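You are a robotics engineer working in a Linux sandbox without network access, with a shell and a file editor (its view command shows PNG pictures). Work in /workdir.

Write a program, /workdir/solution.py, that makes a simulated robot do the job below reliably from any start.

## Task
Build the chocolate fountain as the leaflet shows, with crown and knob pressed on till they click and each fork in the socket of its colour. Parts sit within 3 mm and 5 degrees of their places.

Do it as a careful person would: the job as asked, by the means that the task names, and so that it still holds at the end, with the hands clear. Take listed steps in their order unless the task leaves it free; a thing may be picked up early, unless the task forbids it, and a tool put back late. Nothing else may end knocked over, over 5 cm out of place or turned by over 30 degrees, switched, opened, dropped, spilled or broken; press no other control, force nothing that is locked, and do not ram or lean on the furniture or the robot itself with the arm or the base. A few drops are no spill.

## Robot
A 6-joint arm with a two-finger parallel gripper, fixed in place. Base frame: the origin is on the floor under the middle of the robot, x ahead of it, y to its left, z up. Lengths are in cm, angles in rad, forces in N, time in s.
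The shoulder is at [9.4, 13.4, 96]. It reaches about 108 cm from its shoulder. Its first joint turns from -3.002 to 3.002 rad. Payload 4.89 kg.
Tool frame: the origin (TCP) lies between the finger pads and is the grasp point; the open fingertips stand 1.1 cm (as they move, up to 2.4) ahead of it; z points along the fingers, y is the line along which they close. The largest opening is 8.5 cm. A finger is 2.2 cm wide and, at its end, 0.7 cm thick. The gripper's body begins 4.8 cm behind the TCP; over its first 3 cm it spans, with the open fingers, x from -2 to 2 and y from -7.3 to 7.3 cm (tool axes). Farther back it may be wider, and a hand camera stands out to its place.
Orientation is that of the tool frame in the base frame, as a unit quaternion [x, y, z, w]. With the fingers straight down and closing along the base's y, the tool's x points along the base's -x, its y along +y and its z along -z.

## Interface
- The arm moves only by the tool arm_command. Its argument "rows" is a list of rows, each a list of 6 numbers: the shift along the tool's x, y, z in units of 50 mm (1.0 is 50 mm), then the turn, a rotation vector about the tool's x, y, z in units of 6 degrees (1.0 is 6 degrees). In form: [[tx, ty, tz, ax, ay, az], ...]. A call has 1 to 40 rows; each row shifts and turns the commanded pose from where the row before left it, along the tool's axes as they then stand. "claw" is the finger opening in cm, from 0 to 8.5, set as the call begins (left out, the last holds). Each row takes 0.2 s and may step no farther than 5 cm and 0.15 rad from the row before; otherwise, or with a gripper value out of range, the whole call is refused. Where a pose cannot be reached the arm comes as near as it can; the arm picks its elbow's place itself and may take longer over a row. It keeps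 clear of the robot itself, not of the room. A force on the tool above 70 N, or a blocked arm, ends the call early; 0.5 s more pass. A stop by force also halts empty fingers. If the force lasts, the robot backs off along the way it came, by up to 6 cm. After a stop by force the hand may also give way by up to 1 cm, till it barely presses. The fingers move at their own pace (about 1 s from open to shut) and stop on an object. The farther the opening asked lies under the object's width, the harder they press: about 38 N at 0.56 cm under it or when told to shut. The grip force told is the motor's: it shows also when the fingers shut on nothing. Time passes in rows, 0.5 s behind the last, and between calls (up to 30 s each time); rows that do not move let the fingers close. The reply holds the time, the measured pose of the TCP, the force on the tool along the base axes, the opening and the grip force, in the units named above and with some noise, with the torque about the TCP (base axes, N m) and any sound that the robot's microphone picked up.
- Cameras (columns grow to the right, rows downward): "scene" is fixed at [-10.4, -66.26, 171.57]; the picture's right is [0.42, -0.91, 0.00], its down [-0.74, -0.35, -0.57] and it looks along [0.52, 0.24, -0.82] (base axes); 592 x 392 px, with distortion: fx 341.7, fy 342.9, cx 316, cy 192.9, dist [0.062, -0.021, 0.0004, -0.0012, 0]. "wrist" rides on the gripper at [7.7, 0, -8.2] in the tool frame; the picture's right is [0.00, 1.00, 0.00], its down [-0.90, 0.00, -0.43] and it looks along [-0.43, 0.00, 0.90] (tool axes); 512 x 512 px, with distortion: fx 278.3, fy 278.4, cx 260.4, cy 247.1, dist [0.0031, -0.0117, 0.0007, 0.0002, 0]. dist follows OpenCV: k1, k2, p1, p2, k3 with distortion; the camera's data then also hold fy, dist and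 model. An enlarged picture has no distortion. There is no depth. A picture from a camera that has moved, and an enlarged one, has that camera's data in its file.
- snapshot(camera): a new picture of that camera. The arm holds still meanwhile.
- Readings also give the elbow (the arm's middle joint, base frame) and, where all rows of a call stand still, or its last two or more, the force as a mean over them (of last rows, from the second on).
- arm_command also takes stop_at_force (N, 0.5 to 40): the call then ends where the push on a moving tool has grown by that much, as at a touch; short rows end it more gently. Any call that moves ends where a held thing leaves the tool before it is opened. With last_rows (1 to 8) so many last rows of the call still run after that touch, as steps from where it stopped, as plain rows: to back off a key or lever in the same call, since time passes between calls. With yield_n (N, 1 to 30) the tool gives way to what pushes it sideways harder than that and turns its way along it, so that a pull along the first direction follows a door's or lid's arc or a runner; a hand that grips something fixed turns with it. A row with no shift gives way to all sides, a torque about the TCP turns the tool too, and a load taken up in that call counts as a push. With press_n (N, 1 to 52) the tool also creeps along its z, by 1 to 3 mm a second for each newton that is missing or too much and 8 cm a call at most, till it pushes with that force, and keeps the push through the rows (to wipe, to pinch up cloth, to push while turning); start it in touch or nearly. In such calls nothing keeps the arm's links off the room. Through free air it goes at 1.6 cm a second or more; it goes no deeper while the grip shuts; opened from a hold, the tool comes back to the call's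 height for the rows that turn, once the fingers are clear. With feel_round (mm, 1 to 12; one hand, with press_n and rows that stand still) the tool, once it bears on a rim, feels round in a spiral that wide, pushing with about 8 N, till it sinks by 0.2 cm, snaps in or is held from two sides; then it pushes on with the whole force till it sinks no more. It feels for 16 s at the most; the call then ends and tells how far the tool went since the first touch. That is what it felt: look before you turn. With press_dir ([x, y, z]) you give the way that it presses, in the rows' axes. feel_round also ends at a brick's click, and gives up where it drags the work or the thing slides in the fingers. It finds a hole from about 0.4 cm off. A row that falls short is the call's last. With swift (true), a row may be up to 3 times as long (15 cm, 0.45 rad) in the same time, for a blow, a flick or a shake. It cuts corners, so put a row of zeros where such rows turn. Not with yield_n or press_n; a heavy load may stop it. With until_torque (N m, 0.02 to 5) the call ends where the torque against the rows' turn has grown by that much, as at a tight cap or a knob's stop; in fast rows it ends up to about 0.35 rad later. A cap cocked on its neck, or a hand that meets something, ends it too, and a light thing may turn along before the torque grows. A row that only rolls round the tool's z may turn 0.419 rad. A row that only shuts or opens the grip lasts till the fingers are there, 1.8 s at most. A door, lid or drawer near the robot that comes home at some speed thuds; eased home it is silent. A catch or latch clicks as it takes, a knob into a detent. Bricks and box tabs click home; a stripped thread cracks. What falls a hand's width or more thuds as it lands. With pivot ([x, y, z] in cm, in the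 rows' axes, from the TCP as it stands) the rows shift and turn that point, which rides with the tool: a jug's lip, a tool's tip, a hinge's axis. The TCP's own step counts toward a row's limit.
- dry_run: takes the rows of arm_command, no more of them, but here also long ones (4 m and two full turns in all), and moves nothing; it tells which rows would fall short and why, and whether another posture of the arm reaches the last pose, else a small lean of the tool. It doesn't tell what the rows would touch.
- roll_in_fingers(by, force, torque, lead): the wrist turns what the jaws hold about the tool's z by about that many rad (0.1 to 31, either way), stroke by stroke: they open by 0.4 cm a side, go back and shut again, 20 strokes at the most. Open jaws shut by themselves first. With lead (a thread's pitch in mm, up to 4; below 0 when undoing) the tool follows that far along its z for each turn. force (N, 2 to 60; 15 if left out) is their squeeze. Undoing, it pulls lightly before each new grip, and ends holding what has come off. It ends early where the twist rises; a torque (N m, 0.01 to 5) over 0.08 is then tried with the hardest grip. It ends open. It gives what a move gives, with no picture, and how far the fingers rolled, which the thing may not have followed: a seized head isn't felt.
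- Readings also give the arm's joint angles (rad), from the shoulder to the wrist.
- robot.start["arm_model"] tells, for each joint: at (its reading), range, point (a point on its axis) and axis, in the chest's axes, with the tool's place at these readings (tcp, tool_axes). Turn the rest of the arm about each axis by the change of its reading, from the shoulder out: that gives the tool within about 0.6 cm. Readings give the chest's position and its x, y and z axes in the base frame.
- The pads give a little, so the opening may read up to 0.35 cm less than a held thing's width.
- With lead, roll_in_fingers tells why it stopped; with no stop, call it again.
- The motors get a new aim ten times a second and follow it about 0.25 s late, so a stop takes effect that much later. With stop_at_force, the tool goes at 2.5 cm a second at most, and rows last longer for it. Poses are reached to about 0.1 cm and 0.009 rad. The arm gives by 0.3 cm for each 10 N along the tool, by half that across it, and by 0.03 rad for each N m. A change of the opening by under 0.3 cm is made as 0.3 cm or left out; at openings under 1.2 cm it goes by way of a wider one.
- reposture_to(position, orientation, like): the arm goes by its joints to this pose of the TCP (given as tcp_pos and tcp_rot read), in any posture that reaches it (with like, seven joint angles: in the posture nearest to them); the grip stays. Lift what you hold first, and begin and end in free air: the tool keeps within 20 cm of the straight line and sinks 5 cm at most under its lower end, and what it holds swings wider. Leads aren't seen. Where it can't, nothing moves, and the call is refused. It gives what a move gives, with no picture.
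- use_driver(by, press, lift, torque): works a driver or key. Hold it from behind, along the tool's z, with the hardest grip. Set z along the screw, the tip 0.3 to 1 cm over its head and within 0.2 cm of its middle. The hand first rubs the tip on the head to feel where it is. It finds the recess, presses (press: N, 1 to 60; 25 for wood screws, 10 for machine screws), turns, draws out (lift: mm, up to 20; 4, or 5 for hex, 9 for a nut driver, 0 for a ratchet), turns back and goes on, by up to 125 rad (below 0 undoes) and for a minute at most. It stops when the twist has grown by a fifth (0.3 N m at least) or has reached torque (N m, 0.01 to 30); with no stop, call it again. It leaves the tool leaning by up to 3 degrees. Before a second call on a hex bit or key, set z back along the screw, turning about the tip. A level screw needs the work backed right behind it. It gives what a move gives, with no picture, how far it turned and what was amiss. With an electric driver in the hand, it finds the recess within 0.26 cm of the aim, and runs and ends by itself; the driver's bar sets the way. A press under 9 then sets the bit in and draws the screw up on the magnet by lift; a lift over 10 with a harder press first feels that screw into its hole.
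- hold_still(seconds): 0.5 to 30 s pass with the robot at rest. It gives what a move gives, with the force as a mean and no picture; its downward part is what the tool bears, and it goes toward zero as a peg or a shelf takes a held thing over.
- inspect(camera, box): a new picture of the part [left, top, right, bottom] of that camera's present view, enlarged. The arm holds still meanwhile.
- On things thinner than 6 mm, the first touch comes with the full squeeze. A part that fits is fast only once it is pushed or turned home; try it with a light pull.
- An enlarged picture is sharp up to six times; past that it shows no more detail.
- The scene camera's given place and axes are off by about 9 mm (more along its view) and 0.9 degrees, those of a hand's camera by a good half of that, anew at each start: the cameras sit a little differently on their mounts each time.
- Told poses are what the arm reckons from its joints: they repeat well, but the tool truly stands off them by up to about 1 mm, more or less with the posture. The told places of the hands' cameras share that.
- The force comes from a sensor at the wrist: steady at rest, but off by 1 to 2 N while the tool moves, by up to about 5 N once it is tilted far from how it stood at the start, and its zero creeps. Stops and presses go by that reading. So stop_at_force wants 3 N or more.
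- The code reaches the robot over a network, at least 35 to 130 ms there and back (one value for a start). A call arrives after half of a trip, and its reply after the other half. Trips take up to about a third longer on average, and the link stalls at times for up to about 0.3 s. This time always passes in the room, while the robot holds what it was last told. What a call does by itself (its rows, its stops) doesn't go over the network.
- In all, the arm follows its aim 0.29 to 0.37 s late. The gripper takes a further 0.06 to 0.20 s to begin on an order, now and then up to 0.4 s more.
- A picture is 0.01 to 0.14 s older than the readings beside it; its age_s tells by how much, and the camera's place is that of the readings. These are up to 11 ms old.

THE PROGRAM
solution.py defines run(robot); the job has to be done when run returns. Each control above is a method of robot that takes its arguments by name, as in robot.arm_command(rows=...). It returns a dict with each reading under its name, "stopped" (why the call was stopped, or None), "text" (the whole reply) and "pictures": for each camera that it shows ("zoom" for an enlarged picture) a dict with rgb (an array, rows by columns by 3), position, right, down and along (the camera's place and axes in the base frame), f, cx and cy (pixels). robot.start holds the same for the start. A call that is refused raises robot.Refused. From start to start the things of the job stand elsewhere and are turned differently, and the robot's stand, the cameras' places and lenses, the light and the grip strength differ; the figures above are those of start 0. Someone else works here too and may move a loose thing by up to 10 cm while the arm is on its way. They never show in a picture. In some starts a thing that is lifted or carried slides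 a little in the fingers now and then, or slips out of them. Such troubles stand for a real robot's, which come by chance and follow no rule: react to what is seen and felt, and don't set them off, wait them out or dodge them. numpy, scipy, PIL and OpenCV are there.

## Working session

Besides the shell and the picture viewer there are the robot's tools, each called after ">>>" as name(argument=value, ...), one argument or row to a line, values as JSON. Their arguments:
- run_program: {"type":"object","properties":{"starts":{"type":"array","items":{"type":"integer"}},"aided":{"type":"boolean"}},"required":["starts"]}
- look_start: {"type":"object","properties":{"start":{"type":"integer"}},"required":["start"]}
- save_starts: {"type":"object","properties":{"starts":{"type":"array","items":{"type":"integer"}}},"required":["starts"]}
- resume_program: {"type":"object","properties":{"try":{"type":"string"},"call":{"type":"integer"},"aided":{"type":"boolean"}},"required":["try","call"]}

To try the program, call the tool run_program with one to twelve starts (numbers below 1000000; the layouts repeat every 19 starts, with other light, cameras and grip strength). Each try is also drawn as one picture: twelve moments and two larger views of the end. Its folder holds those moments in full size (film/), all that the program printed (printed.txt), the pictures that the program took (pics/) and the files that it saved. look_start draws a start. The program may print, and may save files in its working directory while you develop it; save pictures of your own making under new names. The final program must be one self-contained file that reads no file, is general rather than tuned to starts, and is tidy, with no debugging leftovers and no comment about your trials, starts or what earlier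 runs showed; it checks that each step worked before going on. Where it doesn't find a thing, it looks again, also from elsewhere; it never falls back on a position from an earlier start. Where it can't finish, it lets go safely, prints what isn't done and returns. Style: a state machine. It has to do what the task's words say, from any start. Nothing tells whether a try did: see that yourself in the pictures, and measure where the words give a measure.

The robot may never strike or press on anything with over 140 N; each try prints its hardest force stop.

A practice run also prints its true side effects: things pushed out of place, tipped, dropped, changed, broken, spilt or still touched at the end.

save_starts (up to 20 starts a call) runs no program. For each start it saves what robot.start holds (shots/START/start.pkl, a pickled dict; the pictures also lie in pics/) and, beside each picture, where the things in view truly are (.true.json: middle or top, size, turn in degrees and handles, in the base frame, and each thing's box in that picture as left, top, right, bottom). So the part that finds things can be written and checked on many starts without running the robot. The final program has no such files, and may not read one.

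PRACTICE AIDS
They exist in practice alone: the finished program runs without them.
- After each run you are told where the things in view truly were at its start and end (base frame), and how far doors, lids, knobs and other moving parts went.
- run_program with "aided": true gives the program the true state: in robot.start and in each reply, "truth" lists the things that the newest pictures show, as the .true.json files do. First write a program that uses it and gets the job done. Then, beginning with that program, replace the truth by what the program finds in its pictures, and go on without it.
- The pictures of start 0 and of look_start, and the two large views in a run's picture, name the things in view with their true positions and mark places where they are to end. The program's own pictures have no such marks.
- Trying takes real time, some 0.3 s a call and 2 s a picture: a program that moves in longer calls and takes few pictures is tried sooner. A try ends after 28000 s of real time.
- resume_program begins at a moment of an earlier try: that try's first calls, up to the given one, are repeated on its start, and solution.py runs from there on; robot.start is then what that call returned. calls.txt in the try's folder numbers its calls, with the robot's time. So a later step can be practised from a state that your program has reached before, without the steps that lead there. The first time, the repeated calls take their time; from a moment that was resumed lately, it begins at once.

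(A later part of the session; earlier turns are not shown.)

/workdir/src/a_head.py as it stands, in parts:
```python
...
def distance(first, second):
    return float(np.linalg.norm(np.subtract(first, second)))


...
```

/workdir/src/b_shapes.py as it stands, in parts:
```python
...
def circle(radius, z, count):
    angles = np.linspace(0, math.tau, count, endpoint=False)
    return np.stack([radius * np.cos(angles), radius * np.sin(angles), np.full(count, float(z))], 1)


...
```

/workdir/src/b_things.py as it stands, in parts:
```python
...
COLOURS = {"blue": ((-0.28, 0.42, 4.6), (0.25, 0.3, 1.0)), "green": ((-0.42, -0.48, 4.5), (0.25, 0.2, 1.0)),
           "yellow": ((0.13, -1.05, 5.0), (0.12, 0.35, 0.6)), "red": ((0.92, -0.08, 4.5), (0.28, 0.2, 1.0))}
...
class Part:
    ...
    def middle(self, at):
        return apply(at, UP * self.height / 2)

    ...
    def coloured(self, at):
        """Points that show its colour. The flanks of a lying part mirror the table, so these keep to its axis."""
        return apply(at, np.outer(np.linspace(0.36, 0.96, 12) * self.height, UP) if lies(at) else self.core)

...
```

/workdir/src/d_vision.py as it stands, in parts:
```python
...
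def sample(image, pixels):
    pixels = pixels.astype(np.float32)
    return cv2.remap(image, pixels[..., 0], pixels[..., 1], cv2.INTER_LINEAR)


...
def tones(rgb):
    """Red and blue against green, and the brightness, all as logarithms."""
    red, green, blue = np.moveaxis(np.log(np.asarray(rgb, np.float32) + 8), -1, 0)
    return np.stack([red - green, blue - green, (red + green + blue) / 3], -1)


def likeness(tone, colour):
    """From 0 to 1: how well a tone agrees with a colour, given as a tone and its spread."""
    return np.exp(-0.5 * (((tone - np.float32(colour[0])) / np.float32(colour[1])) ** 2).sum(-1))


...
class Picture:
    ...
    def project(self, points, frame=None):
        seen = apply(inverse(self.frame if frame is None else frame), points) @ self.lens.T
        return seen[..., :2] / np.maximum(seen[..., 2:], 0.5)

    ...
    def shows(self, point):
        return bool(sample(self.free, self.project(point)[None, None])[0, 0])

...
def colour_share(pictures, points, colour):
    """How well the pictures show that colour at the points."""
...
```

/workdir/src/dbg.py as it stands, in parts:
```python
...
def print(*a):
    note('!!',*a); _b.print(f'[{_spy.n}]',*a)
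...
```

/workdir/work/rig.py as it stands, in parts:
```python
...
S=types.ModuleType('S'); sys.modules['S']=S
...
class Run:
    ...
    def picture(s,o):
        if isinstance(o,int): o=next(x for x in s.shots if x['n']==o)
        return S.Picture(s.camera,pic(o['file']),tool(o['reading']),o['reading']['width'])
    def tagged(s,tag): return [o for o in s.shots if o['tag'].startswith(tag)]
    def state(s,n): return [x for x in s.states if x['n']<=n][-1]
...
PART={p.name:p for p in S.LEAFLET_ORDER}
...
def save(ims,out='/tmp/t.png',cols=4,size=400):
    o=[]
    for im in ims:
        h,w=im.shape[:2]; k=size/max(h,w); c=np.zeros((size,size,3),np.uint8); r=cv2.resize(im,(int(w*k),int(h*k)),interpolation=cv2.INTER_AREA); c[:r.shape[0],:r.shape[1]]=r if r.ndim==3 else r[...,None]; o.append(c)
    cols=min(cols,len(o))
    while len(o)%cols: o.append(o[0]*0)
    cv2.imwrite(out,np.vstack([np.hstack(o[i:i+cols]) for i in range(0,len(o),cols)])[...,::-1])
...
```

```bash
cd /workdir && cat src/d_vision.py src/e_search.py
```

```text
# ---------------------------------------------------------------- pictures

def nudges(steps):
    """Poses for rows of three shifts and a rotation vector."""
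    steps = np.atleast_2d(steps)
    matrices = np.tile(np.eye(4), (len(steps), 1, 1))
    matrices[:, :3, :3], matrices[:, :3, 3] = turn(steps[:, 3:]), steps[:, :3]
    return matrices


def sample(image, pixels):
    pixels = pixels.astype(np.float32)
    return cv2.remap(image, pixels[..., 0], pixels[..., 1], cv2.INTER_LINEAR)


def doubled(vectors):
    """Vectors at twice their angle, so that opposite ones become alike."""
    x, y = vectors[..., 0], vectors[..., 1]
    return np.stack([x * x - y * y, 2 * x * y], -1)


def edge_field(shades, faint=0.12):
    """The doubled direction of the gradient: of length 1 on a clear edge and near 0 elsewhere."""
    dx, dy = (cv2.Sobel(shades, cv2.CV_32F, *order) / 8 for order in ((1, 0), (0, 1)))
    xx, yy, xy = (cv2.transform(product, np.ones((1, 3))) for product in (dx * dx, dy * dy, dx * dy))
    return np.dstack([xx - yy, 2 * xy]) / (xx + yy + faint ** 2)[..., None]


def tones(rgb):
    """Red and blue against green, and the brightness, all as logarithms."""
    red, green, blue = np.moveaxis(np.log(np.asarray(rgb, np.float32) + 8), -1, 0)
    return np.stack([red - green, blue - green, (red + green + blue) / 3], -1)


def likeness(tone, colour):
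    """From 0 to 1: how well a tone agrees with a colour, given as a tone and its spread."""
    return np.exp(-0.5 * (((tone - np.float32(colour[0])) / np.float32(colour[1])) ** 2).sum(-1))


def hand_blocks(opening):
    """What the hand's camera sees of the hand, in the tool frame."""
    tip, half = tip_reach(opening), opening / 2
    pad = [(1.15, half + out, tip - back) for out in (0.1, 0.8) for back in (0, 3.9)] + [(0.8, half + 1.5, tip - 0.9)]
    links = [(1.4, half + 0.3, tip - 3.2), (1.4, half + 2.6, tip - 2.9), (2.0, half / 3 + 5.6, -5.6),
             (2.0, half / 3 + 4.5, -8.5), (2.0, 1.2, -7.0)]
    palm = [(2.2, 0, -4.9), (2.2, 3.5, -4.9), (3.8, 0, -7.5), (3.8, 3.8, -7.5)]
    return [Block(np.vstack([np.array(corners) * [x, side, 1] for x in (-1, 1)]))
            for corners in (pad, links, palm) for side in (-1, 1)]


class Camera:
    """The hand's camera. Its mount starts as the robot tells it and is corrected by calibration."""

    def __init__(self, robot, arm):
        self.robot, self.arm = robot, arm
        self.lens = robot.start["pictures"]["wrist"]
        axes = np.column_stack([self.lens[axis] for axis in ("right", "down", "along")])
        self.mount = inverse(arm.tool) @ pose(self.lens["position"], axes)

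    def wide(self):
        data = self.robot.snapshot(camera="wrist")["pictures"]["wrist"]
        return Picture(self, data, self.arm.tool, self.arm.width)

    def close(self, points, margin):
        """An enlarged picture of the points and that much round them."""
        seen = apply(inverse(self.arm.tool @ self.mount), points)
        scale = self.lens["f"] / np.maximum(seen[:, 2:], 3)
        pixels = seen[:, :2] * scale + [self.lens["cx"], self.lens["cy"]]
        last = min(self.lens["rgb"].shape[:2]) - 1
        low, high = np.clip([(pixels - margin * scale).min(0), (pixels + margin * scale).max(0)], 0, last)
        size = max(last / 5, (high - low).max())
        low = np.clip((low + high - size) / 2, 0, last - size)
        data = self.robot.inspect(camera="wrist", box=[int(end) for end in (*low, *(low + size))])["pictures"]["zoom"]
        return Picture(self, data, self.arm.tool, self.arm.width)


class Picture:
    def __init__(self, camera, data, tool, opening):
        self.camera, self.tool, self.hand = camera, tool, hand_blocks(opening)
        self.lens = np.array([[data["f"], 0, data["cx"]], [0, data.get("fy", data["f"]), data["cy"]], [0, 0, 1]])
        self.rgb = cv2.undistort(np.ascontiguousarray(data["rgb"]), self.lens, np.array(data.get("dist", [0.0] * 5)))
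        self.shades = cv2.GaussianBlur(np.sqrt(self.rgb.astype(np.float32) + 4), (0, 0), 0.9)
        self.edges, self.tones = edge_field(self.shades), tones(self.rgb)

    @property
    def frame(self):
        return self.tool @ self.camera.mount

    @property
    def eye(self):
        return self.frame[:3, 3]

    def project(self, points, frame=None):
        seen = apply(inverse(self.frame if frame is None else frame), points) @ self.lens.T
        return seen[..., :2] / np.maximum(seen[..., 2:], 0.5)

    def scale(self, points):
        """Pixels to the cm at these points."""
        return self.lens[0, 0] / np.maximum((points - self.eye) @ self.frame[:3, 2], 3)

    def without(self, mask, corners):
        pixels = self.project(corners).round().astype(np.int32)
        return cv2.fillConvexPoly(mask.copy(), cv2.convexHull(pixels), 0)

    @cached_property
    def free(self):
        """1 where neither the hand nor the picture's border is in the way."""
        mask = np.pad(np.ones(np.subtract(self.rgb.shape[:2], 2), np.uint8), 1)
        for block in self.hand:
            mask = self.without(mask, apply(self.tool, block.corners))
        return cv2.erode(mask, np.ones((9, 9)))

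    def shows(self, point):
        return bool(sample(self.free, self.project(point)[None, None])[0, 0])

    def outline(self, shapes, at, others):
        """The edge points that should show, in the shapes' frame, and the edges' normals in the picture."""
        points, directions = outline(shapes, at, self.eye, [(self.hand, self.tool), *others])
        pixels = self.project(apply(at, points))
        along = self.project(apply(at, points + 0.01 * directions)) - pixels
        shown = ((pixels > 4) & (pixels < np.array(self.rgb.shape[1::-1]) - 5)).all(1)
        return points[shown], unit(along[shown, ::-1] * [1, -1])

    def nearest_edges(self, pixels, normals, reach):
        """How far along each normal the best edge lies, and how clear it is (0 to 1)."""
        offsets = np.arange(-math.ceil(reach) - 1.5, math.ceil(reach) + 1.6, 0.5)
        probes = pixels[:, None] + offsets[:, None] * normals[:, None]
        shades = sample(self.shades, probes)
        slope = np.linalg.norm(shades[:, 2:] - shades[:, :-2], axis=2)
        clear = (sample(self.edges, probes[:, 2:-2]) * doubled(normals)[:, None]).sum(2)
        left, middle, right = slope[:, :-2], slope[:, 1:-1], slope[:, 2:]
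        peaks = (middle > left) & (middle >= right) & (np.abs(offsets[2:-2]) <= reach)
        merit = peaks * np.maximum(clear, 0) * middle ** 0.3 * np.exp(-(offsets[2:-2] / reach) ** 2)
        best = np.arange(len(pixels)), merit.argmax(1)
        fine = 0.25 * (left - right)[best] / np.minimum((left - 2 * middle + right)[best], -1e-6)
        return offsets[2:-2][best[1]] + np.clip(fine, -0.25, 0.25), np.maximum(clear * peaks, 0)[best]


def colour_share(pictures, points, colour):
    """How well the pictures show that colour at the points."""
    shares = []
    for picture in pictures:
        pixels = picture.project(points)[None]
        shares += likeness(sample(picture.tones, pixels), colour)[sample(picture.free, pixels) > 0].tolist()
    return np.mean(shares) if shares else 0.0


@dataclass
class Match:
    at: np.ndarray
    support: float  # the share of its outline that lies on edges of the pictures
    points: int     # how much outline there was to see


def refine(pictures, shapes, guess, frame, slack, others=()):
    """Draws the shapes' outline onto the pictures' edges. slack is how far the guess may be off: three
    shifts and three turns in the axes of frame."""
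    loose, change = np.flatnonzero(slack), np.zeros(6)
    prior = np.array(slack, float)[loose] ** -2
    for reach in (0.25, 0.15, 0.1, 0.07, None):
        at, *trials = frame @ nudges([change, *(change + 1e-4 * np.eye(6)[loose])]) @ inverse(frame) @ guess
        rows = []
        for picture in pictures:
            points, normals = picture.outline(shapes, at, others)
            if len(points) < 8:
                continue
            pixels, scale = picture.project(apply(at, points)), picture.scale(apply(at, points)).mean()
            offsets, clear = picture.nearest_edges(pixels, normals, max(1.5, (reach or 0.06) * scale))
            slopes = [((picture.project(apply(trial, points)) - pixels) * normals).sum(1) / 1e-4 for trial in trials]
            rows.append(np.column_stack([clear, np.column_stack([offsets, *slopes]) / max(0.5, 0.03 * scale)]))
        if not rows:
            return Match(guess, 0.0, 0)
        table = np.vstack(rows)
        clear, offsets, slopes = table[:, 0], table[:, 1], table[:, 2:]
        if reach is None:
            return Match(at, float((clear > 0.5).sum() / max(len(clear), 40)), len(clear))
        step = np.zeros(len(loose))
        for softness in (16, 6, 2, 1):
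            weights = 0.1 * clear ** 2 / (1 + (offsets - slopes @ step) ** 2 / softness)
            step = np.linalg.solve(slopes.T * weights @ slopes + np.diag(prior),
                                   slopes.T * weights @ offsets - prior * change[loose])
        change[loose] += step


def locate(pictures, shapes, guess, frame, ranges, slack, others=(), tries=4):
    """Tries the shapes at a grid of poses round the guess and refines the best few. ranges maps an axis
    (0 to 2 shifts, 3 to 5 turns, in the axes of frame) to the values to try."""
    grid = np.meshgrid(*ranges.values(), indexing="ij")
    steps = np.zeros((grid[0].size, 6))
    steps[:, list(ranges)] = np.stack(grid, -1).reshape(len(steps), -1)
    trials = frame @ nudges(steps) @ inverse(frame) @ guess
    scores = np.zeros(len(trials))
    for picture in pictures:
        points, normals = picture.outline(shapes, guess, others)
        if len(points) < 8:
            continue
        points, normals = (values[::1 + len(points) // 300] for values in (points, normals))
        blur = max(0.6, 0.06 * picture.scale(apply(guess, points)).mean())
        edges = cv2.GaussianBlur(picture.edges, (0, 0), blur)
        for first in range(0, len(trials), 2000):
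            some = trials[first:first + 2000]
            pixels = picture.project(points @ some[:, :3, :3].transpose(0, 2, 1) + some[:, None, :3, 3])
            scores[first:first + 2000] += (sample(edges, pixels) * doubled(normals)).sum((1, 2))
    peaks = np.flatnonzero(scores == maximum_filter(scores.reshape(grid[0].shape), 3).ravel())
    matches = [refine(pictures, shapes, trials[k], frame, slack, others)
               for k in peaks[np.argsort(-scores[peaks])[:tries]]]
    most = max(match.points for match in matches)
    return max(matches, key=lambda match: match.support * math.sqrt(match.points / max(most, 1)))


# ---------------------------------------------------------------- searching the table

WORKPLACE = (55.0, -45.0), 70.0
LEAFLET_SIZE, LEAFLET_LEAN = np.array([1.6, 43.0, 33.0]), 0.6


class TopView:
    """Pictures laid onto level planes and blended: a map of a square of the table. A screen's corners mark
    something that is left out of each picture."""

    CELL = 0.25

    def __init__(self, pictures, middle, reach, screen=None):
        self.pictures, self.layers = pictures, {}
        self.masks = [picture.free if screen is None else picture.without(picture.free, screen) for picture in pictures]
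        steps = np.arange(-reach, reach, self.CELL)
        self.spots = np.dstack(np.meshgrid(middle[0] + steps, middle[1] + steps, [TABLE])).astype(np.float32)

    def layer(self, height):
        """The edge field and the tones on the plane that high over the table."""
        if height not in self.layers:
            points, edges, tone, total = self.spots + UP * height, 0, 0, 1e-3
            for picture, mask in zip(self.pictures, self.masks):
                pixels = picture.project(points)
                steep = np.maximum(unit(picture.eye - points)[..., 2], 0)
                weight = (sample(mask, pixels) * steep ** 4)[..., None].astype(np.float32)
                edges += weight * edge_field(sample(picture.shades, pixels), 0.25)
                tone += weight * sample(picture.tones, pixels)
                total += weight
            self.layers[height] = edges / total, tone / total
        return self.layers[height]

    def gather(self, points, weights, maps):
        """For each spot, the mean of weights times maps(layer) at the points, counted from that spot."""
        half = int(np.abs(points[:, :2]).max() / self.CELL) + 2
        heights, total = np.round((points[:, 2] - TABLE) * 2) / 2, 0
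        for height in np.unique(heights):
            kernel = np.zeros((2 * half + 1, 2 * half + 1, weights.shape[1]), np.float32)
            column, row = (np.round(points[heights == height, :2] / self.CELL).astype(int) + half).T
            np.add.at(kernel, (row, column), weights[heights == height] / len(points))
            for k, values in enumerate(maps(*self.layer(height))):
                total += cv2.filter2D(values, -1, kernel[..., k], borderType=cv2.BORDER_CONSTANT)
        return total

    def edge_match(self, points, directions):
        return self.gather(points, -doubled(directions), lambda edges, _: cv2.split(edges))

    def colour_match(self, points, colour):
        return self.gather(points, np.ones((len(points), 1)), lambda _, tone: [likeness(tone, colour)])

    def match(self, shapes, at, coloured, colour):
        """For each spot, how well shapes that rest like this fit there in outline and colour."""
        points, directions = outline(shapes, at, at[:3, 3] + [0.1, 0, 500])
        points = apply(at, points)
        if lies(at):
            points[:, 2] = coloured[:, 2].mean()
        return self.edge_match(points, directions @ at[:3, :3].T) * (0.25 + self.colour_match(coloured, colour))

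    def read(self, scores, points):
        return sample(scores, (points - self.spots[0, 0]) / self.CELL)

    def peaks(self, scores, count):
        """The best spots, as shifts from the origin, and their scores."""
        found = np.flatnonzero(scores == cv2.dilate(scores, np.ones((11, 11))))
        found = found[np.argsort(-scores.ravel()[found])[:count]]
        return [(self.spots.reshape(-1, 3)[k] * [1, 1, 0], float(scores.ravel()[k])) for k in found]


def spot_base(picture):
    """The best fit of the base in one picture: first its round housing, then the turn that suits its sockets."""
    view = TopView([picture], *WORKPLACE)
    hub = view.peaks(view.match(HOUSING, upright(UP * TABLE), circle(6.4, TABLE + 4.2, 24), WHITE), 1)[0][0] + UP * TABLE
    ring = circle(0.93, TABLE + 6, 24)
    scores = view.edge_match(ring, unit(np.cross(UP, ring)))
    scores += sum(view.colour_match(ring * [0.8, 0.8, 1], colour) for colour in COLOURS.values())
    guesses = [upright(hub, yaw) for yaw in span(math.pi, 0.03)]
    sockets = np.array([apply(guess, [(*spot, 0) for spot in SOCKETS]) for guess in guesses])
    best = view.read(cv2.dilate(scores, np.ones((3, 3))), sockets).sum(1).argmax()
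    return sight_base(picture, guesses[best], 0.8)


def sight_base(picture, guess, reach):
    """Fits the base in one picture, letting it be off in all the ways that a wrong camera mount would show."""
    middle = apply(guess, BASE_MIDDLE)
    ranges = {0: span(reach, 0.2), 1: span(reach, 0.2), 2: span(2.1, 0.7), 5: span(0.06, 0.03)}
    return locate([picture], BASE, guess, pose(middle, towards(picture.eye - middle)), ranges, [1, 1, 1, 0.02, 0.02, 0.03])


def calibrate(camera, sightings, guess):
    """Corrects the camera's mount so that the sightings (picture, match) of the base agree; returns its pose."""
    marks, told = np.vstack([circle(7, 4, 6), [(*spot, 6) for spot in SOCKETS]]), camera.mount

    def poses(values):
        return guess @ upright((*values[:2], 0), values[2]), told @ nudges(values[3:])[0]

    def misfit(values):
        base, mount = poses(values)
        errors = [values[3:] / [1, 1, 1.5, 0.02, 0.02, 0.02]]
        for picture, match in sightings:
            seen = apply(match.at, marks)
            error = picture.project(apply(base, marks), picture.tool @ mount) - picture.project(seen)
            errors.append(error.ravel() / max(1.0, 0.1 * picture.scale(seen).mean()))
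        return np.concatenate(errors)

    base, camera.mount = poses(least_squares(misfit, np.zeros(9), loss="soft_l1").x)
    return base


def match_sockets(pictures, base):
    """Each fork's socket, by colour."""
    fits = [[colour_share(pictures, apply(base, circle(0.7, 5.0, 12) + [*spot, 0]), part.colour) for spot in SOCKETS]
            for part in FORKS]
    return {FORKS[row]: SOCKETS[column] for row, column in zip(*linear_sum_assignment(fits, maximize=True))}


def find_table(view, base):
    """The pose of the table's top, x pointing away from the robot, and half its depth and length."""
    redness = cv2.blur(view.layer(0.0)[1][..., 0], (5, 5))
    wood = np.median(view.read(redness, apply(base, circle(14, 0, 60) + BASE_MIDDLE)[None]))
    mask = cv2.morphologyEx(np.uint8(redness > wood - 0.07), cv2.MORPH_OPEN, np.ones((25, 25)))
    pieces = cv2.findContours(mask, cv2.RETR_EXTERNAL, cv2.CHAIN_APPROX_SIMPLE)[0]
    areas = [cv2.contourArea(piece) for piece in pieces]
    border = np.vstack([piece for piece, area in zip(pieces, areas) if area > 0.2 * max(areas)])
    corners = cv2.boxPoints(cv2.minAreaRect(border)) * view.CELL + view.spots[0, 0, :2]
    middle = np.array([*corners.mean(0), TABLE])
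    depth, length = sorted([corners[1] - corners[0], corners[2] - corners[1]], key=np.linalg.norm)
    depth *= np.sign(depth @ (middle - SHOULDER)[:2])
    return upright(middle, bearing(depth)), np.linalg.norm([depth, length], axis=1) / 2


def find_leaflet(view, heading):
    """The pose of the leaflet's middle, from its lower edge: white paper with wood before it and beside it."""
    across, beside, candidates = span(20, 1.0), [-24, -23, -22, 22, 23, 24], []
    for yaw in heading + span(0.3, 0.03):
        at = upright(UP * TABLE, yaw)
        edge, paper, before, flanks = (apply(at, [(x, y, 0) for x in depths for y in sides]) for depths, sides in
                                       (([0], across), ([0.75, 2], across), ([-1, -2], across), ([0.5, 1.5], beside)))
        scores = view.edge_match(edge, np.tile(at[:3, 1], (len(edge), 1))) + view.colour_match(paper, WHITE)
        scores -= view.colour_match(before, WHITE) + view.colour_match(flanks, WHITE) / 2
        candidates += [(score, shifted(at, spot)) for spot, score in view.peaks(scores, 1)]
    lower_edge = max(candidates, key=lambda candidate: candidate[0])[1]
    return lower_edge @ pose((0.4, 0, 0), turn([0, LEAFLET_LEAN, 0])) @ pose(UP * 16.1)


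def lying(part, slant_angle, clearance=0.0):
    """Poses all round of a part that lies that high over the table."""
    return [part.set_down(UP * (TABLE + clearance), turn(UP * yaw) @ turn([0, slant_angle, 0])) for yaw in HEADINGS]


def ways_laid_out(part):
    """Poses over the origin of a part that waits to be fitted. Forks lie on a rest and the auger is in a stand."""
    return lying(part, LYING, 1.35) if part in FORKS else [upright(UP * (TABLE + 0.6 * (part is AUGER)))]


def ways_fallen(part, height):
    """Groups of poses over the origin in which a part may end up on a surface of that height."""
    ends = [0.0] * (part.height < 4) + [math.pi] * part.may_overturn
    return [lying(part, side, height + 0.6) for side in part.sides] + [lying(part, end, height + 0.6)[:1] for end in ends]


def fit_resting(pictures, part, guess, reach, others, free=False):
    """Fits a part that rests about like the guess. Only if it is free may its height and slant change."""
    frame = upright(part.middle(guess), bearing(guess[:3, 2]))
    shifts = span(reach, 0.2 if free else 0.1)
    ranges, slack = {0: shifts, 1: shifts}, np.array([0.5, 0.5, 0, 0, 0, 0])
    if lies(guess):
        ranges[5], slack[5] = span(0.16, 0.08) if free and part.may_overturn else span(0.08, 0.04), 0.1
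    if part is AUGER:
        spin = 3 if lies(guess) else 5
        ranges[spin], slack[spin] = HEADINGS[::9 if free else 3] - math.pi, 1.0
    if free:
        ranges[2], ranges[4], slack[2], slack[4] = span(0.9, 0.3), span(0.2, 0.1), 0.5, 0.1
        if not lies(guess) and part is not AUGER:
            ranges[3], slack[3] = span(0.2, 0.1), 0.1
    match = locate(pictures, part.shapes, guess, frame, ranges, slack, others, tries=2)
    # In a single picture a glossy part may mirror the table, but forks differ in nothing but their colour.
    if len(pictures) > 1 or part in FORKS:
        match.support *= colour_share(pictures, part.coloured(match.at), part.colour) > 0.2
    return match


def fit_fallen(pictures, part, guess, others):
    """Fits a part freely, and again from the result for as long as that gains. A fit that is largely hidden
    counts for less."""
    best = Match(guess, 0.0, 0)
    for _ in range(1 if part.may_overturn else 4):
        match = fit_resting(pictures, part, best.at, 0.8, others, free=True)
        whole = sum(len(picture.outline(part.shapes, match.at, ())[0]) for picture in pictures)
        match.support *= min(1.0, match.points / max(0.75 * whole, 1))
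        if match.support < best.support + 0.02:
            break
        best = match
    return best


def fit_any_way(pictures, part, found, others):
    """Fits a part where it was found: as it was laid out, or else in any way that it may have come to rest."""
    middle, rotations = part.middle(found), [found[:3, :3], found[:3, :3] @ turn([math.pi, 0, 0])]
    if part.may_overturn:
        rotations += [at[:3, :3] for group in ways_fallen(part, 0) for at in group[::2]]
    match = max((fit_fallen(pictures, part, part.centred(middle, rotation), others) for rotation in rotations),
                key=lambda fit: fit.support)
    if part not in FORKS:
        standing = fit_resting(pictures, part, shifted(ways_laid_out(part)[0], middle * [1, 1, 0]), 0.8, others)
        match = standing if standing.support > match.support - 0.04 else match
    return match


def fit_seated(pictures, part, seat, others):
    ranges = {5: span(math.pi, 0.2)} if part is AUGER else {2: [0.0]}
    return locate(pictures, part.shapes, seat, seat, ranges, [0.1, 0.1, 0.2, 0.04, 0.04, part is AUGER], others, tries=2)


def fit_stuck(pictures, part, seat, others):
    """Fits a part that has caught, perhaps askew, somewhere on its way down to the seat."""
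    guesses = [shifted(seat, UP * height) for height in np.arange(1.0, part.entry + 1, 2.0)]
    return max((fit_resting(pictures, part, guess, 0.4, others, free=True) for guess in guesses),
               key=lambda match: match.support)


def search(view, part, rests, allowed, others, fallen):
    """The best fit of a part, among the spots that look most like one of these rests from above."""
    shapes = [*part.shapes, AUGER_STAND] if part is AUGER and not fallen else part.shapes
    candidates = [(score, shifted(at, spot)) for at in rests
                  for spot, score in view.peaks(view.match(shapes, at, part.coloured(at), part.colour) * allowed, 3)]
    best, best_merit = Match(None, 0.0, 0), 0.0
    for score, guess in sorted(candidates, key=lambda candidate: -candidate[0])[:5 if fallen else 3]:
        middle = part.middle(guess)
        pictures = sorted((picture for picture in view.pictures if picture.shows(middle)),
                          key=lambda picture: distance(picture.eye, middle))[:3]
        if pictures and score > best_merit:
            match = fit_fallen(pictures, part, guess, others) if fallen else fit_resting(pictures, part, guess, 0.4, others)
            if score * match.support > best_merit:
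                best, best_merit = match, score * match.support
    return best


def face_window(picture, column):
    """Turns the column's frame so that its x points through one of the three dark windows in its foot."""
    def brightness(heights):
        rings = np.array([apply(column, circle(COLUMN.radius, z, 360)) for z in heights])
        return sample(picture.tones, picture.project(rings))[..., 2].mean(0)

    facing = circle(1, 0, 360) @ unit(apply(inverse(column), picture.eye) * [1, 1, 0])
    weight = np.maximum(facing - 0.2, 0).reshape(3, -1)
    darker = (brightness([1.3, 1.5]) - brightness([0.4, 0.6, 0.8])).reshape(3, -1)
    darker = uniform_filter1d((darker * weight).sum(0) / weight.sum(0), 37, mode="wrap")
    return spun(column, math.radians(darker.argmax()))


def fit_held(picture, part, expected, others):
    """Fits a part in the fingers: where it should be, or else slid and swivelled between the pads."""
    tool = picture.tool
    across = unit(np.cross(tool[:3, 1], expected[:3, 2]))
    frame = pose(apply(tool, UP * (tip_reach(part.width) - 0.8)),
                 np.column_stack([across, np.cross(expected[:3, 2], across), expected[:3, 2]]))
    firm = {0: span(0.24, 0.08), 1: span(0.08, 0.08), 2: span(0.24, 0.08)}
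    slid = {0: span(0.9 if part in FORKS else 0.3, 0.1), 2: np.arange(-0.3 * part.height, 0.4, 0.12), 4: span(0.4, 0.025)}
    slack = np.array([0.15, 0.1, 0.2, 0.015, 0.03, 0.1 if part is AUGER else 0.01])
    if part.grip_radius:
        firm = {0: span(0.15, 0.15), 2: span(0.3, 0.15), 3: span(0.2, 0.02), 4: span(0.1, 0.025)}
        slid.update({0: span(0.3, 0.3), 3: span(0.3, 0.025), 4: span(0.3, 0.03)})
        slack[2:5] = 0.3, 0.1, 0.1
    first, second = (locate([picture], part.shapes, expected, frame, ranges, slack, others, tries=3) for ranges in (firm, slid))
    return second if second.support > first.support + 0.15 and second.points > 0.7 * first.points else first
```

```bash
cd /workdir && for s in 79 80; do echo == $s; grep -n "fork" runs/025_start$s/log.txt | cut -c1-170 | sed -n 1,75p | grep -v "search fallen" ; done | tail -120
```

```text
== 79
23:[31 44s]    search blue fork 0.7 408 [51.0, -29.67, 76.0] 90.0 err [0.0, 0.13, 0.0] tilt 90
24:[31 44s]    search green fork 0.68 257 [58.18, -26.44, 76.0] 90.0 err [-0.12, 0.06, 0.0] tilt 90
25:[31 44s]    search yellow fork 0.75 401 [47.23, -31.36, 76.0] 90.0 err [0.03, 0.14, 0.0] tilt 90
26:[31 44s]    search red fork 0.71 255 [54.51, -28.12, 76.0] 90.0 err [-0.09, -0.02, 0.0] tilt 90
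176:[250 426s]    look blue fork 0.93 122 [50.94, -29.79, 76.0] 90.0 err [-0.06, 0.01, 0.0] tilt 90
179:[254 430s]    look blue fork 0.94 116 [50.95, -29.84, 76.0] 90.0 err [-0.05, -0.04, 0.0] tilt 90
182:[261 444s]    held blue fork 0.87 113 [32.47, -59.3, 88.28] 0.4 err [-0.03, 0.1, -0.12] tilt 0
187:[269 457s]    seated blue fork 0.99 94 [32.53, -59.36, 81.66] 0.3 err [-0.07, 0.04, -0.04] tilt 0
192:[274 471s]    look green fork 0.86 132 [58.28, -26.39, 76.0] 90.0 err [-0.02, 0.11, 0.0] tilt 90
195:[278 476s]    look green fork 0.91 130 [58.33, -26.35, 76.0] 90.0 err [0.03, 0.15, 0.0] tilt 90
198:[286 492s]    held green fork 0.84 111 [32.62, -54.57, 88.23] 0.2 err [0.12, -0.27, 0.03] tilt 0
204:[294 505s]    seated green fork 0.92 98 [32.55, -54.38, 81.7] 0.9 err [0.15, -0.18, 0.0] tilt 0
209:[298 511s]    look yellow fork 0.0 122 [47.3, -31.43, 76.0] 90.0 err [-0.0, -0.03, 0.0] tilt 90
210:[298 511s] !! yellow fork, approach: it is not where it was seen
213:[311 530s]    search yellow fork 0.83 390 [47.28, -31.37, 76.0] 90.0 err [-0.02, 0.03, 0.0] tilt 90
218:[323 549s]    examined yellow fork 0.89 514 [47.29, -31.38, 76.06] 89.7 err [-0.01, 0.02, 0.06] tilt 90
221:[327 558s]    look yellow fork 0.0 122 [47.25, -31.38, 76.06] 89.7 err [-0.05, 0.02, 0.06] tilt 90
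222:[327 558s] !! yellow fork, approach: it is not where it was seen
225:[340 576s]    search yellow fork 0.82 389 [47.24, -31.33, 76.0] 90.0 err [-0.06, 0.07, 0.0] tilt 90
230:[352 595s]    examined yellow fork 0.91 514 [47.31, -31.35, 76.08] 89.8 err [0.01, 0.05, 0.08] tilt 90
233:[356 603s]    look yellow fork 0.0 122 [47.28, -31.36, 76.08] 89.8 err [-0.02, 0.04, 0.08] tilt 90
234:[356 603s] !! yellow fork, approach: it is not where it was seen
237:[369 622s]    search yellow fork 0.82 389 [47.26, -31.38, 76.0] 90.0 err [-0.04, 0.02, 0.0] tilt 90
242:[381 641s]    examined yellow fork 0.86 514 [47.29, -31.35, 76.08] 89.5 err [-0.01, 0.05, 0.08] tilt 90
245:[385 650s]    look yellow fork 0.0 122 [47.28, -31.37, 76.08] 89.5 err [-0.02, 0.03, 0.08] tilt 90
246:[385 650s] !! yellow fork, approach: it is not where it was seen
249:[398 668s]    search yellow fork 0.81 390 [47.25, -31.35, 76.0] 90.0 err [-0.05, 0.05, 0.0] tilt 90
254:[410 686s]    examined yellow fork 0.88 515 [47.29, -31.35, 76.11] 89.6 err [-0.01, 0.05, 0.11] tilt 90
257:[414 695s]    look yellow fork 0.96 122 [47.24, -31.34, 76.11] 89.6 err [-0.06, 0.06, 0.11] tilt 90
260:[418 700s]    look yellow fork 0.97 116 [47.19, -31.26, 76.11] 89.6 err [-0.11, 0.14, 0.11] tilt 90
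263:[425 712s]    held yellow fork 0.86 101 [39.89, -47.0, 88.11] 0.6 err [0.09, -0.0, 0.01] tilt 1
269:[433 725s]    seated yellow fork 0.99 94 [39.86, -46.96, 81.66] 0.1 err [0.06, -0.06, -0.04] tilt 0
274:[437 734s]    look red fork 0.93 122 [54.67, -28.14, 76.0] 90.0 err [-0.03, -0.04, 0.0] tilt 90
277:[441 739s]    look red fork 0.94 116 [54.65, -28.21, 76.0] 90.0 err [-0.05, -0.11, 0.0] tilt 90
280:[448 752s]    held red fork 0.84 113 [44.98, -46.93, 88.29] 0.3 err [0.08, -0.03, -0.01] tilt 0
286:[456 765s]    seated red fork 1.0 84 [44.98, -46.96, 81.64] 0.1 err [0.08, -0.06, -0.06] tilt 0
302:[466 780s]    seated blue fork 0.83 290 [32.59, -59.42, 81.74] 0.3 err [-0.01, -0.02, 0.04] tilt 0
304:[466 780s]    seated green fork 0.83 263 [32.48, -54.23, 81.67] 0.7 err [0.08, -0.03, -0.03] tilt 0
306:[466 780s]    seated yellow fork 0.76 285 [39.79, -46.96, 81.8] 0.4 err [-0.01, -0.06, 0.1] tilt 0
308:[466 780s]    seated red fork 0.78 285 [44.91, -46.91, 81.76] 0.2 err [0.01, -0.01, 0.06] tilt 0
== 80
23:[31 44s]    search blue fork 0.76 389 [49.65, -40.3, 76.0] 90.0 err [-0.05, 0.1, 0.0] tilt 90
24:[31 44s]    search green fork 0.65 387 [54.19, -33.74, 76.0] 90.0 err [-0.11, 0.06, 0.0] tilt 90
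25:[31 44s]    search yellow fork 0.74 389 [47.27, -43.7, 76.0] 90.0 err [-0.03, -0.0, 0.0] tilt 90
26:[31 44s]    search red fork 0.69 388 [51.88, -37.0, 76.0] 90.0 err [-0.12, 0.1, 0.0] tilt 90
218:[306 523s]    search blue fork 0.75 389 [49.63, -40.33, 76.0] 90.0 err [-0.07, 0.07, 0.0] tilt 90
219:[306 523s]    search green fork 0.67 383 [54.14, -33.76, 76.0] 90.0 err [-0.16, 0.04, 0.0] tilt 90
220:[306 523s]    search yellow fork 0.75 389 [47.27, -43.73, 76.0] 90.0 err [-0.03, -0.03, 0.0] tilt 90
221:[306 523s]    search red fork 0.71 387 [51.85, -37.02, 76.0] 90.0 err [-0.15, 0.08, 0.0] tilt 90
245:[350 638s]    look blue fork 0.95 122 [49.67, -40.32, 76.0] 90.0 err [-0.03, 0.08, 0.0] tilt 90
248:[354 643s]    look blue fork 0.97 117 [49.68, -40.33, 76.0] 90.0 err [-0.02, 0.07, 0.0] tilt 90
251:[361 655s]    held blue fork 0.78 111 [32.35, -49.87, 88.31] 0.2 err [-0.05, 0.03, 0.01] tilt 0
257:[369 667s]    seated blue fork 0.98 95 [32.38, -50.03, 81.7] 0.3 err [-0.02, -0.03, -0.0] tilt 0
262:[373 675s]    look green fork 0.93 122 [54.28, -33.71, 76.0] 90.0 err [-0.02, 0.09, 0.0] tilt 90
265:[377 680s]    look green fork 0.96 116 [54.31, -33.74, 76.0] 90.0 err [0.01, 0.06, 0.0] tilt 90
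268:[384 692s]    held green fork 0.83 110 [37.42, -49.68, 88.25] 0.5 err [-0.08, 0.02, -0.05] tilt 0
274:[392 704s]    seated green fork 1.0 96 [37.49, -49.76, 81.7] 0.3 err [-0.01, 0.04, 0.0] tilt 0
279:[396 712s]    look yellow fork 0.94 121 [47.45, -43.5, 76.0] 90.0 err [-0.05, 0.0, 0.0] tilt 90
282:[400 717s]    look yellow fork 0.96 117 [47.43, -43.49, 76.0] 90.0 err [-0.07, 0.01, 0.0] tilt 90
285:[407 728s]    held yellow fork 0.89 108 [45.13, -56.72, 88.4] 0.4 err [0.03, 0.08, 0.2] tilt 0
291:[415 740s]    seated yellow fork 0.94 97 [45.05, -56.72, 81.68] 0.3 err [-0.05, 0.08, -0.02] tilt 0
296:[419 748s]    look red fork 0.0 121 [52.06, -36.95, 76.0] 90.0 err [-0.04, 0.05, 0.0] tilt 90
297:[419 748s] !! red fork, approach: it is not where it was seen
300:[432 765s]    search red fork 0.78 390 [51.99, -36.93, 76.0] 90.0 err [-0.11, 0.07, 0.0] tilt 90
305:[444 783s]    examined red fork 0.9 532 [52.06, -36.95, 76.06] 90.0 err [-0.04, 0.05, 0.06] tilt 90
308:[448 793s]    look red fork 0.0 122 [52.02, -36.9, 76.06] 90.0 err [-0.08, 0.1, 0.06] tilt 90
309:[448 793s] !! red fork, approach: it is not where it was seen
312:[461 809s]    search red fork 0.78 390 [51.98, -36.98, 76.0] 90.0 err [-0.12, 0.02, 0.0] tilt 90
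317:[473 827s]    examined red fork 0.9 532 [52.04, -36.94, 76.04] 90.0 err [-0.06, 0.06, 0.04] tilt 90
320:[477 836s]    look red fork 0.0 122 [52.03, -36.92, 76.04] 90.0 err [-0.07, 0.08, 0.04] tilt 90
321:[477 836s] !! red fork, approach: it is not where it was seen
324:[490 853s]    search red fork 0.77 390 [51.98, -36.96, 76.0] 90.0 err [-0.12, 0.04, 0.0] tilt 90
329:[502 871s]    examined red fork 0.93 532 [52.05, -36.93, 76.01] 90.1 err [-0.05, 0.07, 0.01] tilt 90
332:[506 880s]    look red fork 0.0 122 [52.02, -36.92, 76.01] 90.1 err [-0.08, 0.08, 0.01] tilt 90
333:[506 880s] !! red fork, approach: it is not where it was seen
336:[519 897s]    search red fork 0.78 390 [52.0, -36.95, 76.0] 90.0 err [-0.1, 0.05, 0.0] tilt 90
341:[531 916s]    examined red fork 0.92 532 [52.04, -36.95, 76.02] 90.0 err [-0.06, 0.05, 0.02] tilt 90
344:[535 925s]    look red fork 0.0 122 [52.03, -36.9, 76.02] 90.0 err [-0.07, 0.1, 0.02] tilt 90
345:[535 925s] !! red fork, approach: it is not where it was seen
348:[548 941s]    search red fork 0.77 390 [52.0, -36.97, 76.0] 90.0 err [-0.1, 0.03, 0.0] tilt 90
353:[560 960s]    examined red fork 0.91 532 [52.05, -36.95, 76.01] 89.9 err [-0.05, 0.05, 0.01] tilt 90
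356:[564 969s]    look red fork 0.0 122 [52.04, -36.91, 76.01] 89.9 err [-0.06, 0.09, 0.01] tilt 90
357:[564 969s] !! red fork, approach: it is not where it was seen
360:[577 986s]    search red fork 0.76 390 [52.02, -36.96, 76.0] 90.0 err [-0.08, 0.04, 0.0] tilt 90
365:[589 1004s]    examined red fork 0.88 532 [52.05, -36.93, 76.04] 90.0 err [-0.05, 0.07, 0.04] tilt 90
368:[593 1013s]    look red fork 0.0 122 [52.03, -36.93, 76.04] 90.0 err [-0.07, 0.07, 0.04] tilt 90
369:[593 1013s] !! red fork, approach: it is not where it was seen
372:[606 1030s]    search red fork 0.76 390 [52.02, -36.93, 76.0] 90.0 err [-0.08, 0.07, 0.0] tilt 90
377:[618 1047s]    examined red fork 0.88 532 [52.04, -36.96, 76.01] 89.9 err [-0.06, 0.04, 0.01] tilt 90
380:[622 1056s]    look red fork 0.95 122 [52.04, -36.94, 76.01] 89.9 err [-0.06, 0.06, 0.01] tilt 90
383:[626 1061s]    look red fork 0.93 117 [52.01, -36.9, 76.01] 89.9 err [-0.09, 0.1, 0.01] tilt 90
386:[633 1072s]    held red fork 0.83 111 [45.4, -61.75, 88.08] 0.6 err [-0.1, 0.05, -0.02] tilt 0
392:[641 1084s]    seated red fork 1.0 89 [45.38, -61.77, 81.66] 0.2 err [-0.02, 0.03, -0.04] tilt 0
408:[651 1098s]    seated blue fork 0.82 285 [32.43, -50.03, 81.78] 0.3 err [0.03, -0.03, 0.08] tilt 0
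410:[651 1098s]    seated green fork 0.78 288 [37.49, -49.75, 81.8] 0.1 err [-0.01, 0.05, 0.1] tilt 0
```

```bash
cd /workdir && grep -n -A32 "CARRY COLUMN" runs/025_start72/log.txt | cut -c1-170 | head -60
```

```text
92:[124 215s] CARRY COLUMN cpu 34
93-[126 221s]     stop stopped in row 18: the held thing left the tool; the command [47.59, -42.11, 105.76] [0.1, -0.2, 0.3] 0.0 
94-[126 221s] !! column, carry: it slipped out of the fingers
95-[126 221s] RECOVER COLUMN cpu 34
96-[129 226s] SEARCH COLUMN cpu 34
97-[139 239s]    search column 0.47 876 [45.15, -46.39, 81.1] 0.0 err [-0.55, -0.89, -4.8] tilt 0
98-[139 239s]    search fallen column 0.36 620 [35.02, -22.47, 77.83] 84.5 err [-10.68, 23.03, -8.07] tilt 0
99-[139 239s]    search fallen column 0.28 544 [45.82, -48.76, 77.88] 105.6 err [0.12, -3.26, -8.02] tilt 0
100-[139 239s]    search fallen column 0.31 1064 [41.49, -42.41, 81.25] 66.5 err [-4.21, 3.09, -4.65] tilt 0
101-[139 239s]    seated column 0.16 992 [47.59, -42.22, 85.96] 0.2 err [1.89, 3.28, 0.06] tilt 0
102-[139 239s]      off [-0.01, 0.0, 0.06]
103-[139 239s]    stuck column 0.27 1142 [47.84, -42.29, 95.14] 12.9 err [2.14, 3.21, 9.24] tilt 0
104-[139 239s] EXAMINE COLUMN cpu 61
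105-[151 280s]    examined column 0.5 1096 [45.71, -45.51, 82.5] 1.2 err [0.01, -0.01, -3.4] tilt 0
106-[151 280s] APPROACH COLUMN cpu 67
107-[151 280s] !! column, approach: there is no way to take it
108-[151 280s] RECOVER COLUMN cpu 71
109-[153 294s] SEARCH COLUMN cpu 71
110-[162 304s]    search column 0.49 637 [45.7, -45.67, 81.1] 0.0 err [0.0, -0.17, -4.8] tilt 0
111-[162 304s]    search fallen column 0.39 601 [33.79, -25.25, 75.92] 100.4 err [-11.91, 20.25, -9.98] tilt 0
112-[162 304s]    search fallen column 0.32 877 [40.03, -44.79, 78.65] 79.1 err [-5.67, 0.71, -7.25] tilt 0
113-[162 304s]    search fallen column 0.4 915 [43.8, -46.19, 81.61] 106.8 err [-1.9, -0.69, -4.29] tilt 0
114-[162 304s]    seated column 0.2 1153 [47.59, -42.2, 86.0] 0.2 err [1.89, 3.3, 0.1] tilt 0
115-[162 304s]      off [-0.01, 0.03, 0.1]
116-[162 304s]    stuck column 0.34 1064 [48.13, -42.64, 89.88] 4.9 err [2.43, 2.86, 3.98] tilt 0
117-[162 304s] EXAMINE COLUMN cpu 97
118-[174 346s]    examined column 0.53 1106 [45.68, -45.56, 82.7] 0.3 err [-0.02, -0.06, -3.2] tilt 0
119-[174 346s] APPROACH COLUMN cpu 103
120-[174 346s] !! column, approach: there is no way to take it
121-[174 346s] RECOVER COLUMN cpu 106
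122-[176 359s] SEARCH COLUMN cpu 106
123-[185 369s]    search column 0.49 640 [45.74, -45.65, 81.1] 0.0 err [0.04, -0.15, -4.8] tilt 0
124-[185 369s]    search fallen column 0.43 590 [34.66, -24.71, 76.31] 118.9 err [-11.04, 20.79, -9.59] tilt 0
```

```bash
cd /workdir && cat > work/t1.py <<'E'
import sys; sys.path.insert(0,'work')
from rig import *
ims=[]
for run,name in (('025_start79','yellow fork'),('025_start80','red fork'),('025_start80','yellow fork')):
    R=Run(run); part=PART[name]
    for o in R.tagged('approach '+name)[-2:]:
        p=R.picture(o); at=R.state(o['n'])['loose'][name]
        pts=part.coloured(at); px=p.project(pts)
        im=p.rgb.copy()
        for u,v in px: cv2.circle(im,(int(u),int(v)),2,(255,0,255),-1)
        ims.append(im)
        print(run,name,S.colour_share([p],pts,part.colour)); print(np.round(S.sample(p.tones,px[None])[0],2)[::3].tolist())
save(ims,cols=3,size=420)
E
python3 work/t1.py
```

```text
025_start79 yellow fork 0.16663940188785395
[[0.25999999046325684, -1.659999966621399, 4.639999866485596], [0.25, -1.6699999570846558, 4.650000095367432], [0.25999999046325684, -1.5, 4.650000095367432], [0.23999999463558197, -1.5800000429153442, 4.5]]
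025_start79 yellow fork 0.2141245591143767
[[0.25, -1.5800000429153442, 4.760000228881836], [0.27000001072883606, -1.5299999713897705, 4.78000020980835], [0.25, -1.4299999475479126, 4.769999980926514], [0.25, -1.440000057220459, 4.659999847412109]]
025_start80 red fork 0.19204430654644966
[[1.4600000381469727, -0.18000000715255737, 4.110000133514404], [1.409999966621399, -0.1899999976158142, 4.050000190734863], [1.399999976158142, -0.1599999964237213, 3.930000066757202], [1.3700000047683716, -0.14000000059604645, 3.8399999141693115]]
025_start80 red fork 0.21735943232973418
[[1.4500000476837158, -0.1599999964237213, 4.289999961853027], [1.409999966621399, -0.1599999964237213, 4.21999979019165], [1.3600000143051147, -0.12999999523162842, 4.110000133514404], [1.340000033378601, -0.1899999976158142, 4.010000228881836]]
025_start80 yellow fork 0.20231081545352936
[[0.20999999344348907, -1.6299999952316284, 4.699999809265137], [0.20999999344348907, -1.590000033378601, 4.610000133514404], [0.20000000298023224, -1.5399999618530273, 4.460000038146973], [0.20000000298023224, -1.4800000190734863, 4.389999866485596]]
```

View /tmp/t.png

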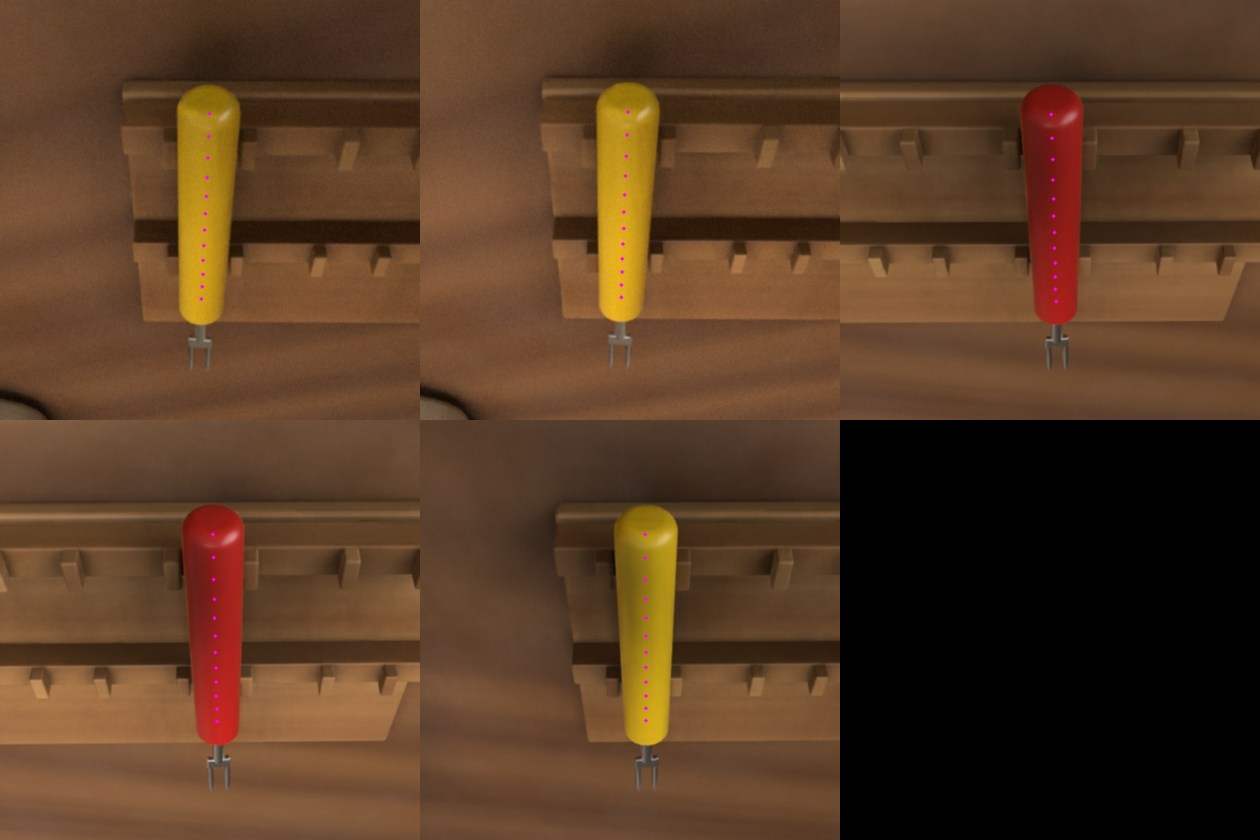

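```bash
cd /workdir && cat > work/t2.py <<'E'
import sys; sys.path.insert(0,'work')
from rig import *
import collections
D=collections.defaultdict(list)
for run in sorted(glob.glob('runs/02[35]_*')+glob.glob('runs/01[6-9]_*')):
    try: R=Run(run)
    except Exception as e: continue
    first=[s for s in R.states if s['state']=='choose']
    if not first: continue
    loose=first[0]['loose']
    for o in R.tagged('survey')[:6]:
        p=R.picture(o)
        for name,at in loose.items():
            part=PART[name]; pts=part.coloured(at)
            if p.shows(part.middle(at)) and S.distance(p.eye,part.middle(at))<62:
                D[name,'survey'].append(np.median(S.sample(p.tones,p.project(pts)[None])[0],0))
                if name=='red fork': D['wood','survey'].append(np.median(S.sample(p.tones,p.project(pts+[0,0,-2]+at[:3,2]*6)[None])[0],0))
    for name,part in PART.items():
        if part not in S.FORKS: continue
        for tag in('approach ','grasp '):
            for o in R.tagged(tag+name)[-1:]:
                p=R.picture(o); at=R.state(o['n'])['loose'][name]
                D[name,'close'].append(np.median(S.sample(p.tones,p.project(part.coloured(at))[None])[0],0))
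pickle.dump(dict(D),open('/tmp/tones.pkl','wb'))
for k in sorted(D):
    a=np.array(D[k]); col=PART[k[0]].colour if k[0] in PART else S.COLOURS['red']
    print(k,len(a),*[np.round(np.percentile(a[:,i],[2,50,98]).astype(float),2).tolist() for i in range(3)],'like',np.round(np.percentile(S.likeness(a,col),[2,10,50,98]).astype(float),2).tolist())
E
python3 work/t2.py
```

```text
('auger', 'survey') 81 [-0.04, 0.01, 0.07] [-0.12, -0.05, 0.0] [5.02, 5.36, 5.56] like [0.23, 0.36, 0.67, 0.96]
('basin', 'survey') 122 [0.0, 0.06, 0.13] [-0.2, -0.12, 0.0] [4.51, 4.81, 5.57] like [0.3, 0.56, 0.85, 0.99]
('blue fork', 'close') 56 [-0.6, -0.43, -0.21] [0.39, 0.51, 0.6] [4.27, 4.43, 4.71] like [0.39, 0.45, 0.75, 0.97]
('blue fork', 'survey') 81 [-0.44, -0.27, -0.17] [0.29, 0.41, 0.51] [4.37, 4.75, 5.01] like [0.77, 0.83, 0.93, 1.0]
('column', 'survey') 79 [-0.0, 0.04, 0.14] [-0.18, -0.06, 0.0] [0.0, 5.04, 5.56] like [0.0, 0.04, 0.67, 0.99]
('crown', 'survey') 61 [0.2, 0.29, 0.35] [-1.01, -0.89, -0.75] [3.82, 4.21, 4.54] like [0.79, 0.83, 0.93, 0.99]
('green fork', 'close') 56 [-0.73, -0.58, -0.19] [-0.69, -0.62, -0.27] [4.13, 4.31, 4.66] like [0.32, 0.35, 0.57, 0.88]
('green fork', 'survey') 79 [-0.58, -0.44, -0.14] [-0.64, -0.47, -0.18] [2.28, 4.57, 4.86] like [0.01, 0.64, 0.89, 1.0]
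('knob', 'survey') 76 [-0.03, 0.04, 0.13] [-0.13, -0.05, 0.01] [3.35, 4.11, 4.75] like [0.3, 0.41, 0.81, 0.98]
('large tier', 'survey') 100 [-0.0, 0.06, 0.12] [-0.18, -0.13, -0.03] [4.55, 4.83, 5.12] like [0.51, 0.7, 0.93, 0.99]
('medium tier', 'survey') 66 [0.02, 0.07, 0.13] [-0.19, -0.14, -0.07] [4.38, 4.68, 4.95] like [0.57, 0.72, 0.9, 0.97]
('red fork', 'close') 54 [0.8, 1.2, 1.38] [-0.23, -0.16, -0.09] [4.01, 4.16, 4.48] like [0.23, 0.31, 0.54, 0.88]
('red fork', 'survey') 76 [0.67, 0.89, 1.16] [-0.17, -0.09, -0.01] [4.14, 4.63, 4.91] like [0.62, 0.65, 0.87, 0.98]
('small tier', 'survey') 53 [0.02, 0.08, 0.14] [-0.2, -0.14, -0.08] [4.36, 4.69, 4.95] like [0.48, 0.64, 0.9, 0.98]
('wood', 'survey') 76 [0.13, 0.24, 0.33] [-0.37, -0.23, -0.12] [4.27, 4.72, 5.06] like [0.01, 0.02, 0.04, 0.06]
('yellow fork', 'close') 56 [0.1, 0.18, 0.25] [-1.59, -1.39, -0.75] [4.5, 4.64, 5.07] like [0.2, 0.26, 0.45, 0.83]
('yellow fork', 'survey') 84 [0.01, 0.14, 0.22] [-1.32, -0.96, -0.65] [4.71, 5.04, 5.29] like [0.34, 0.57, 0.83, 0.98]
```

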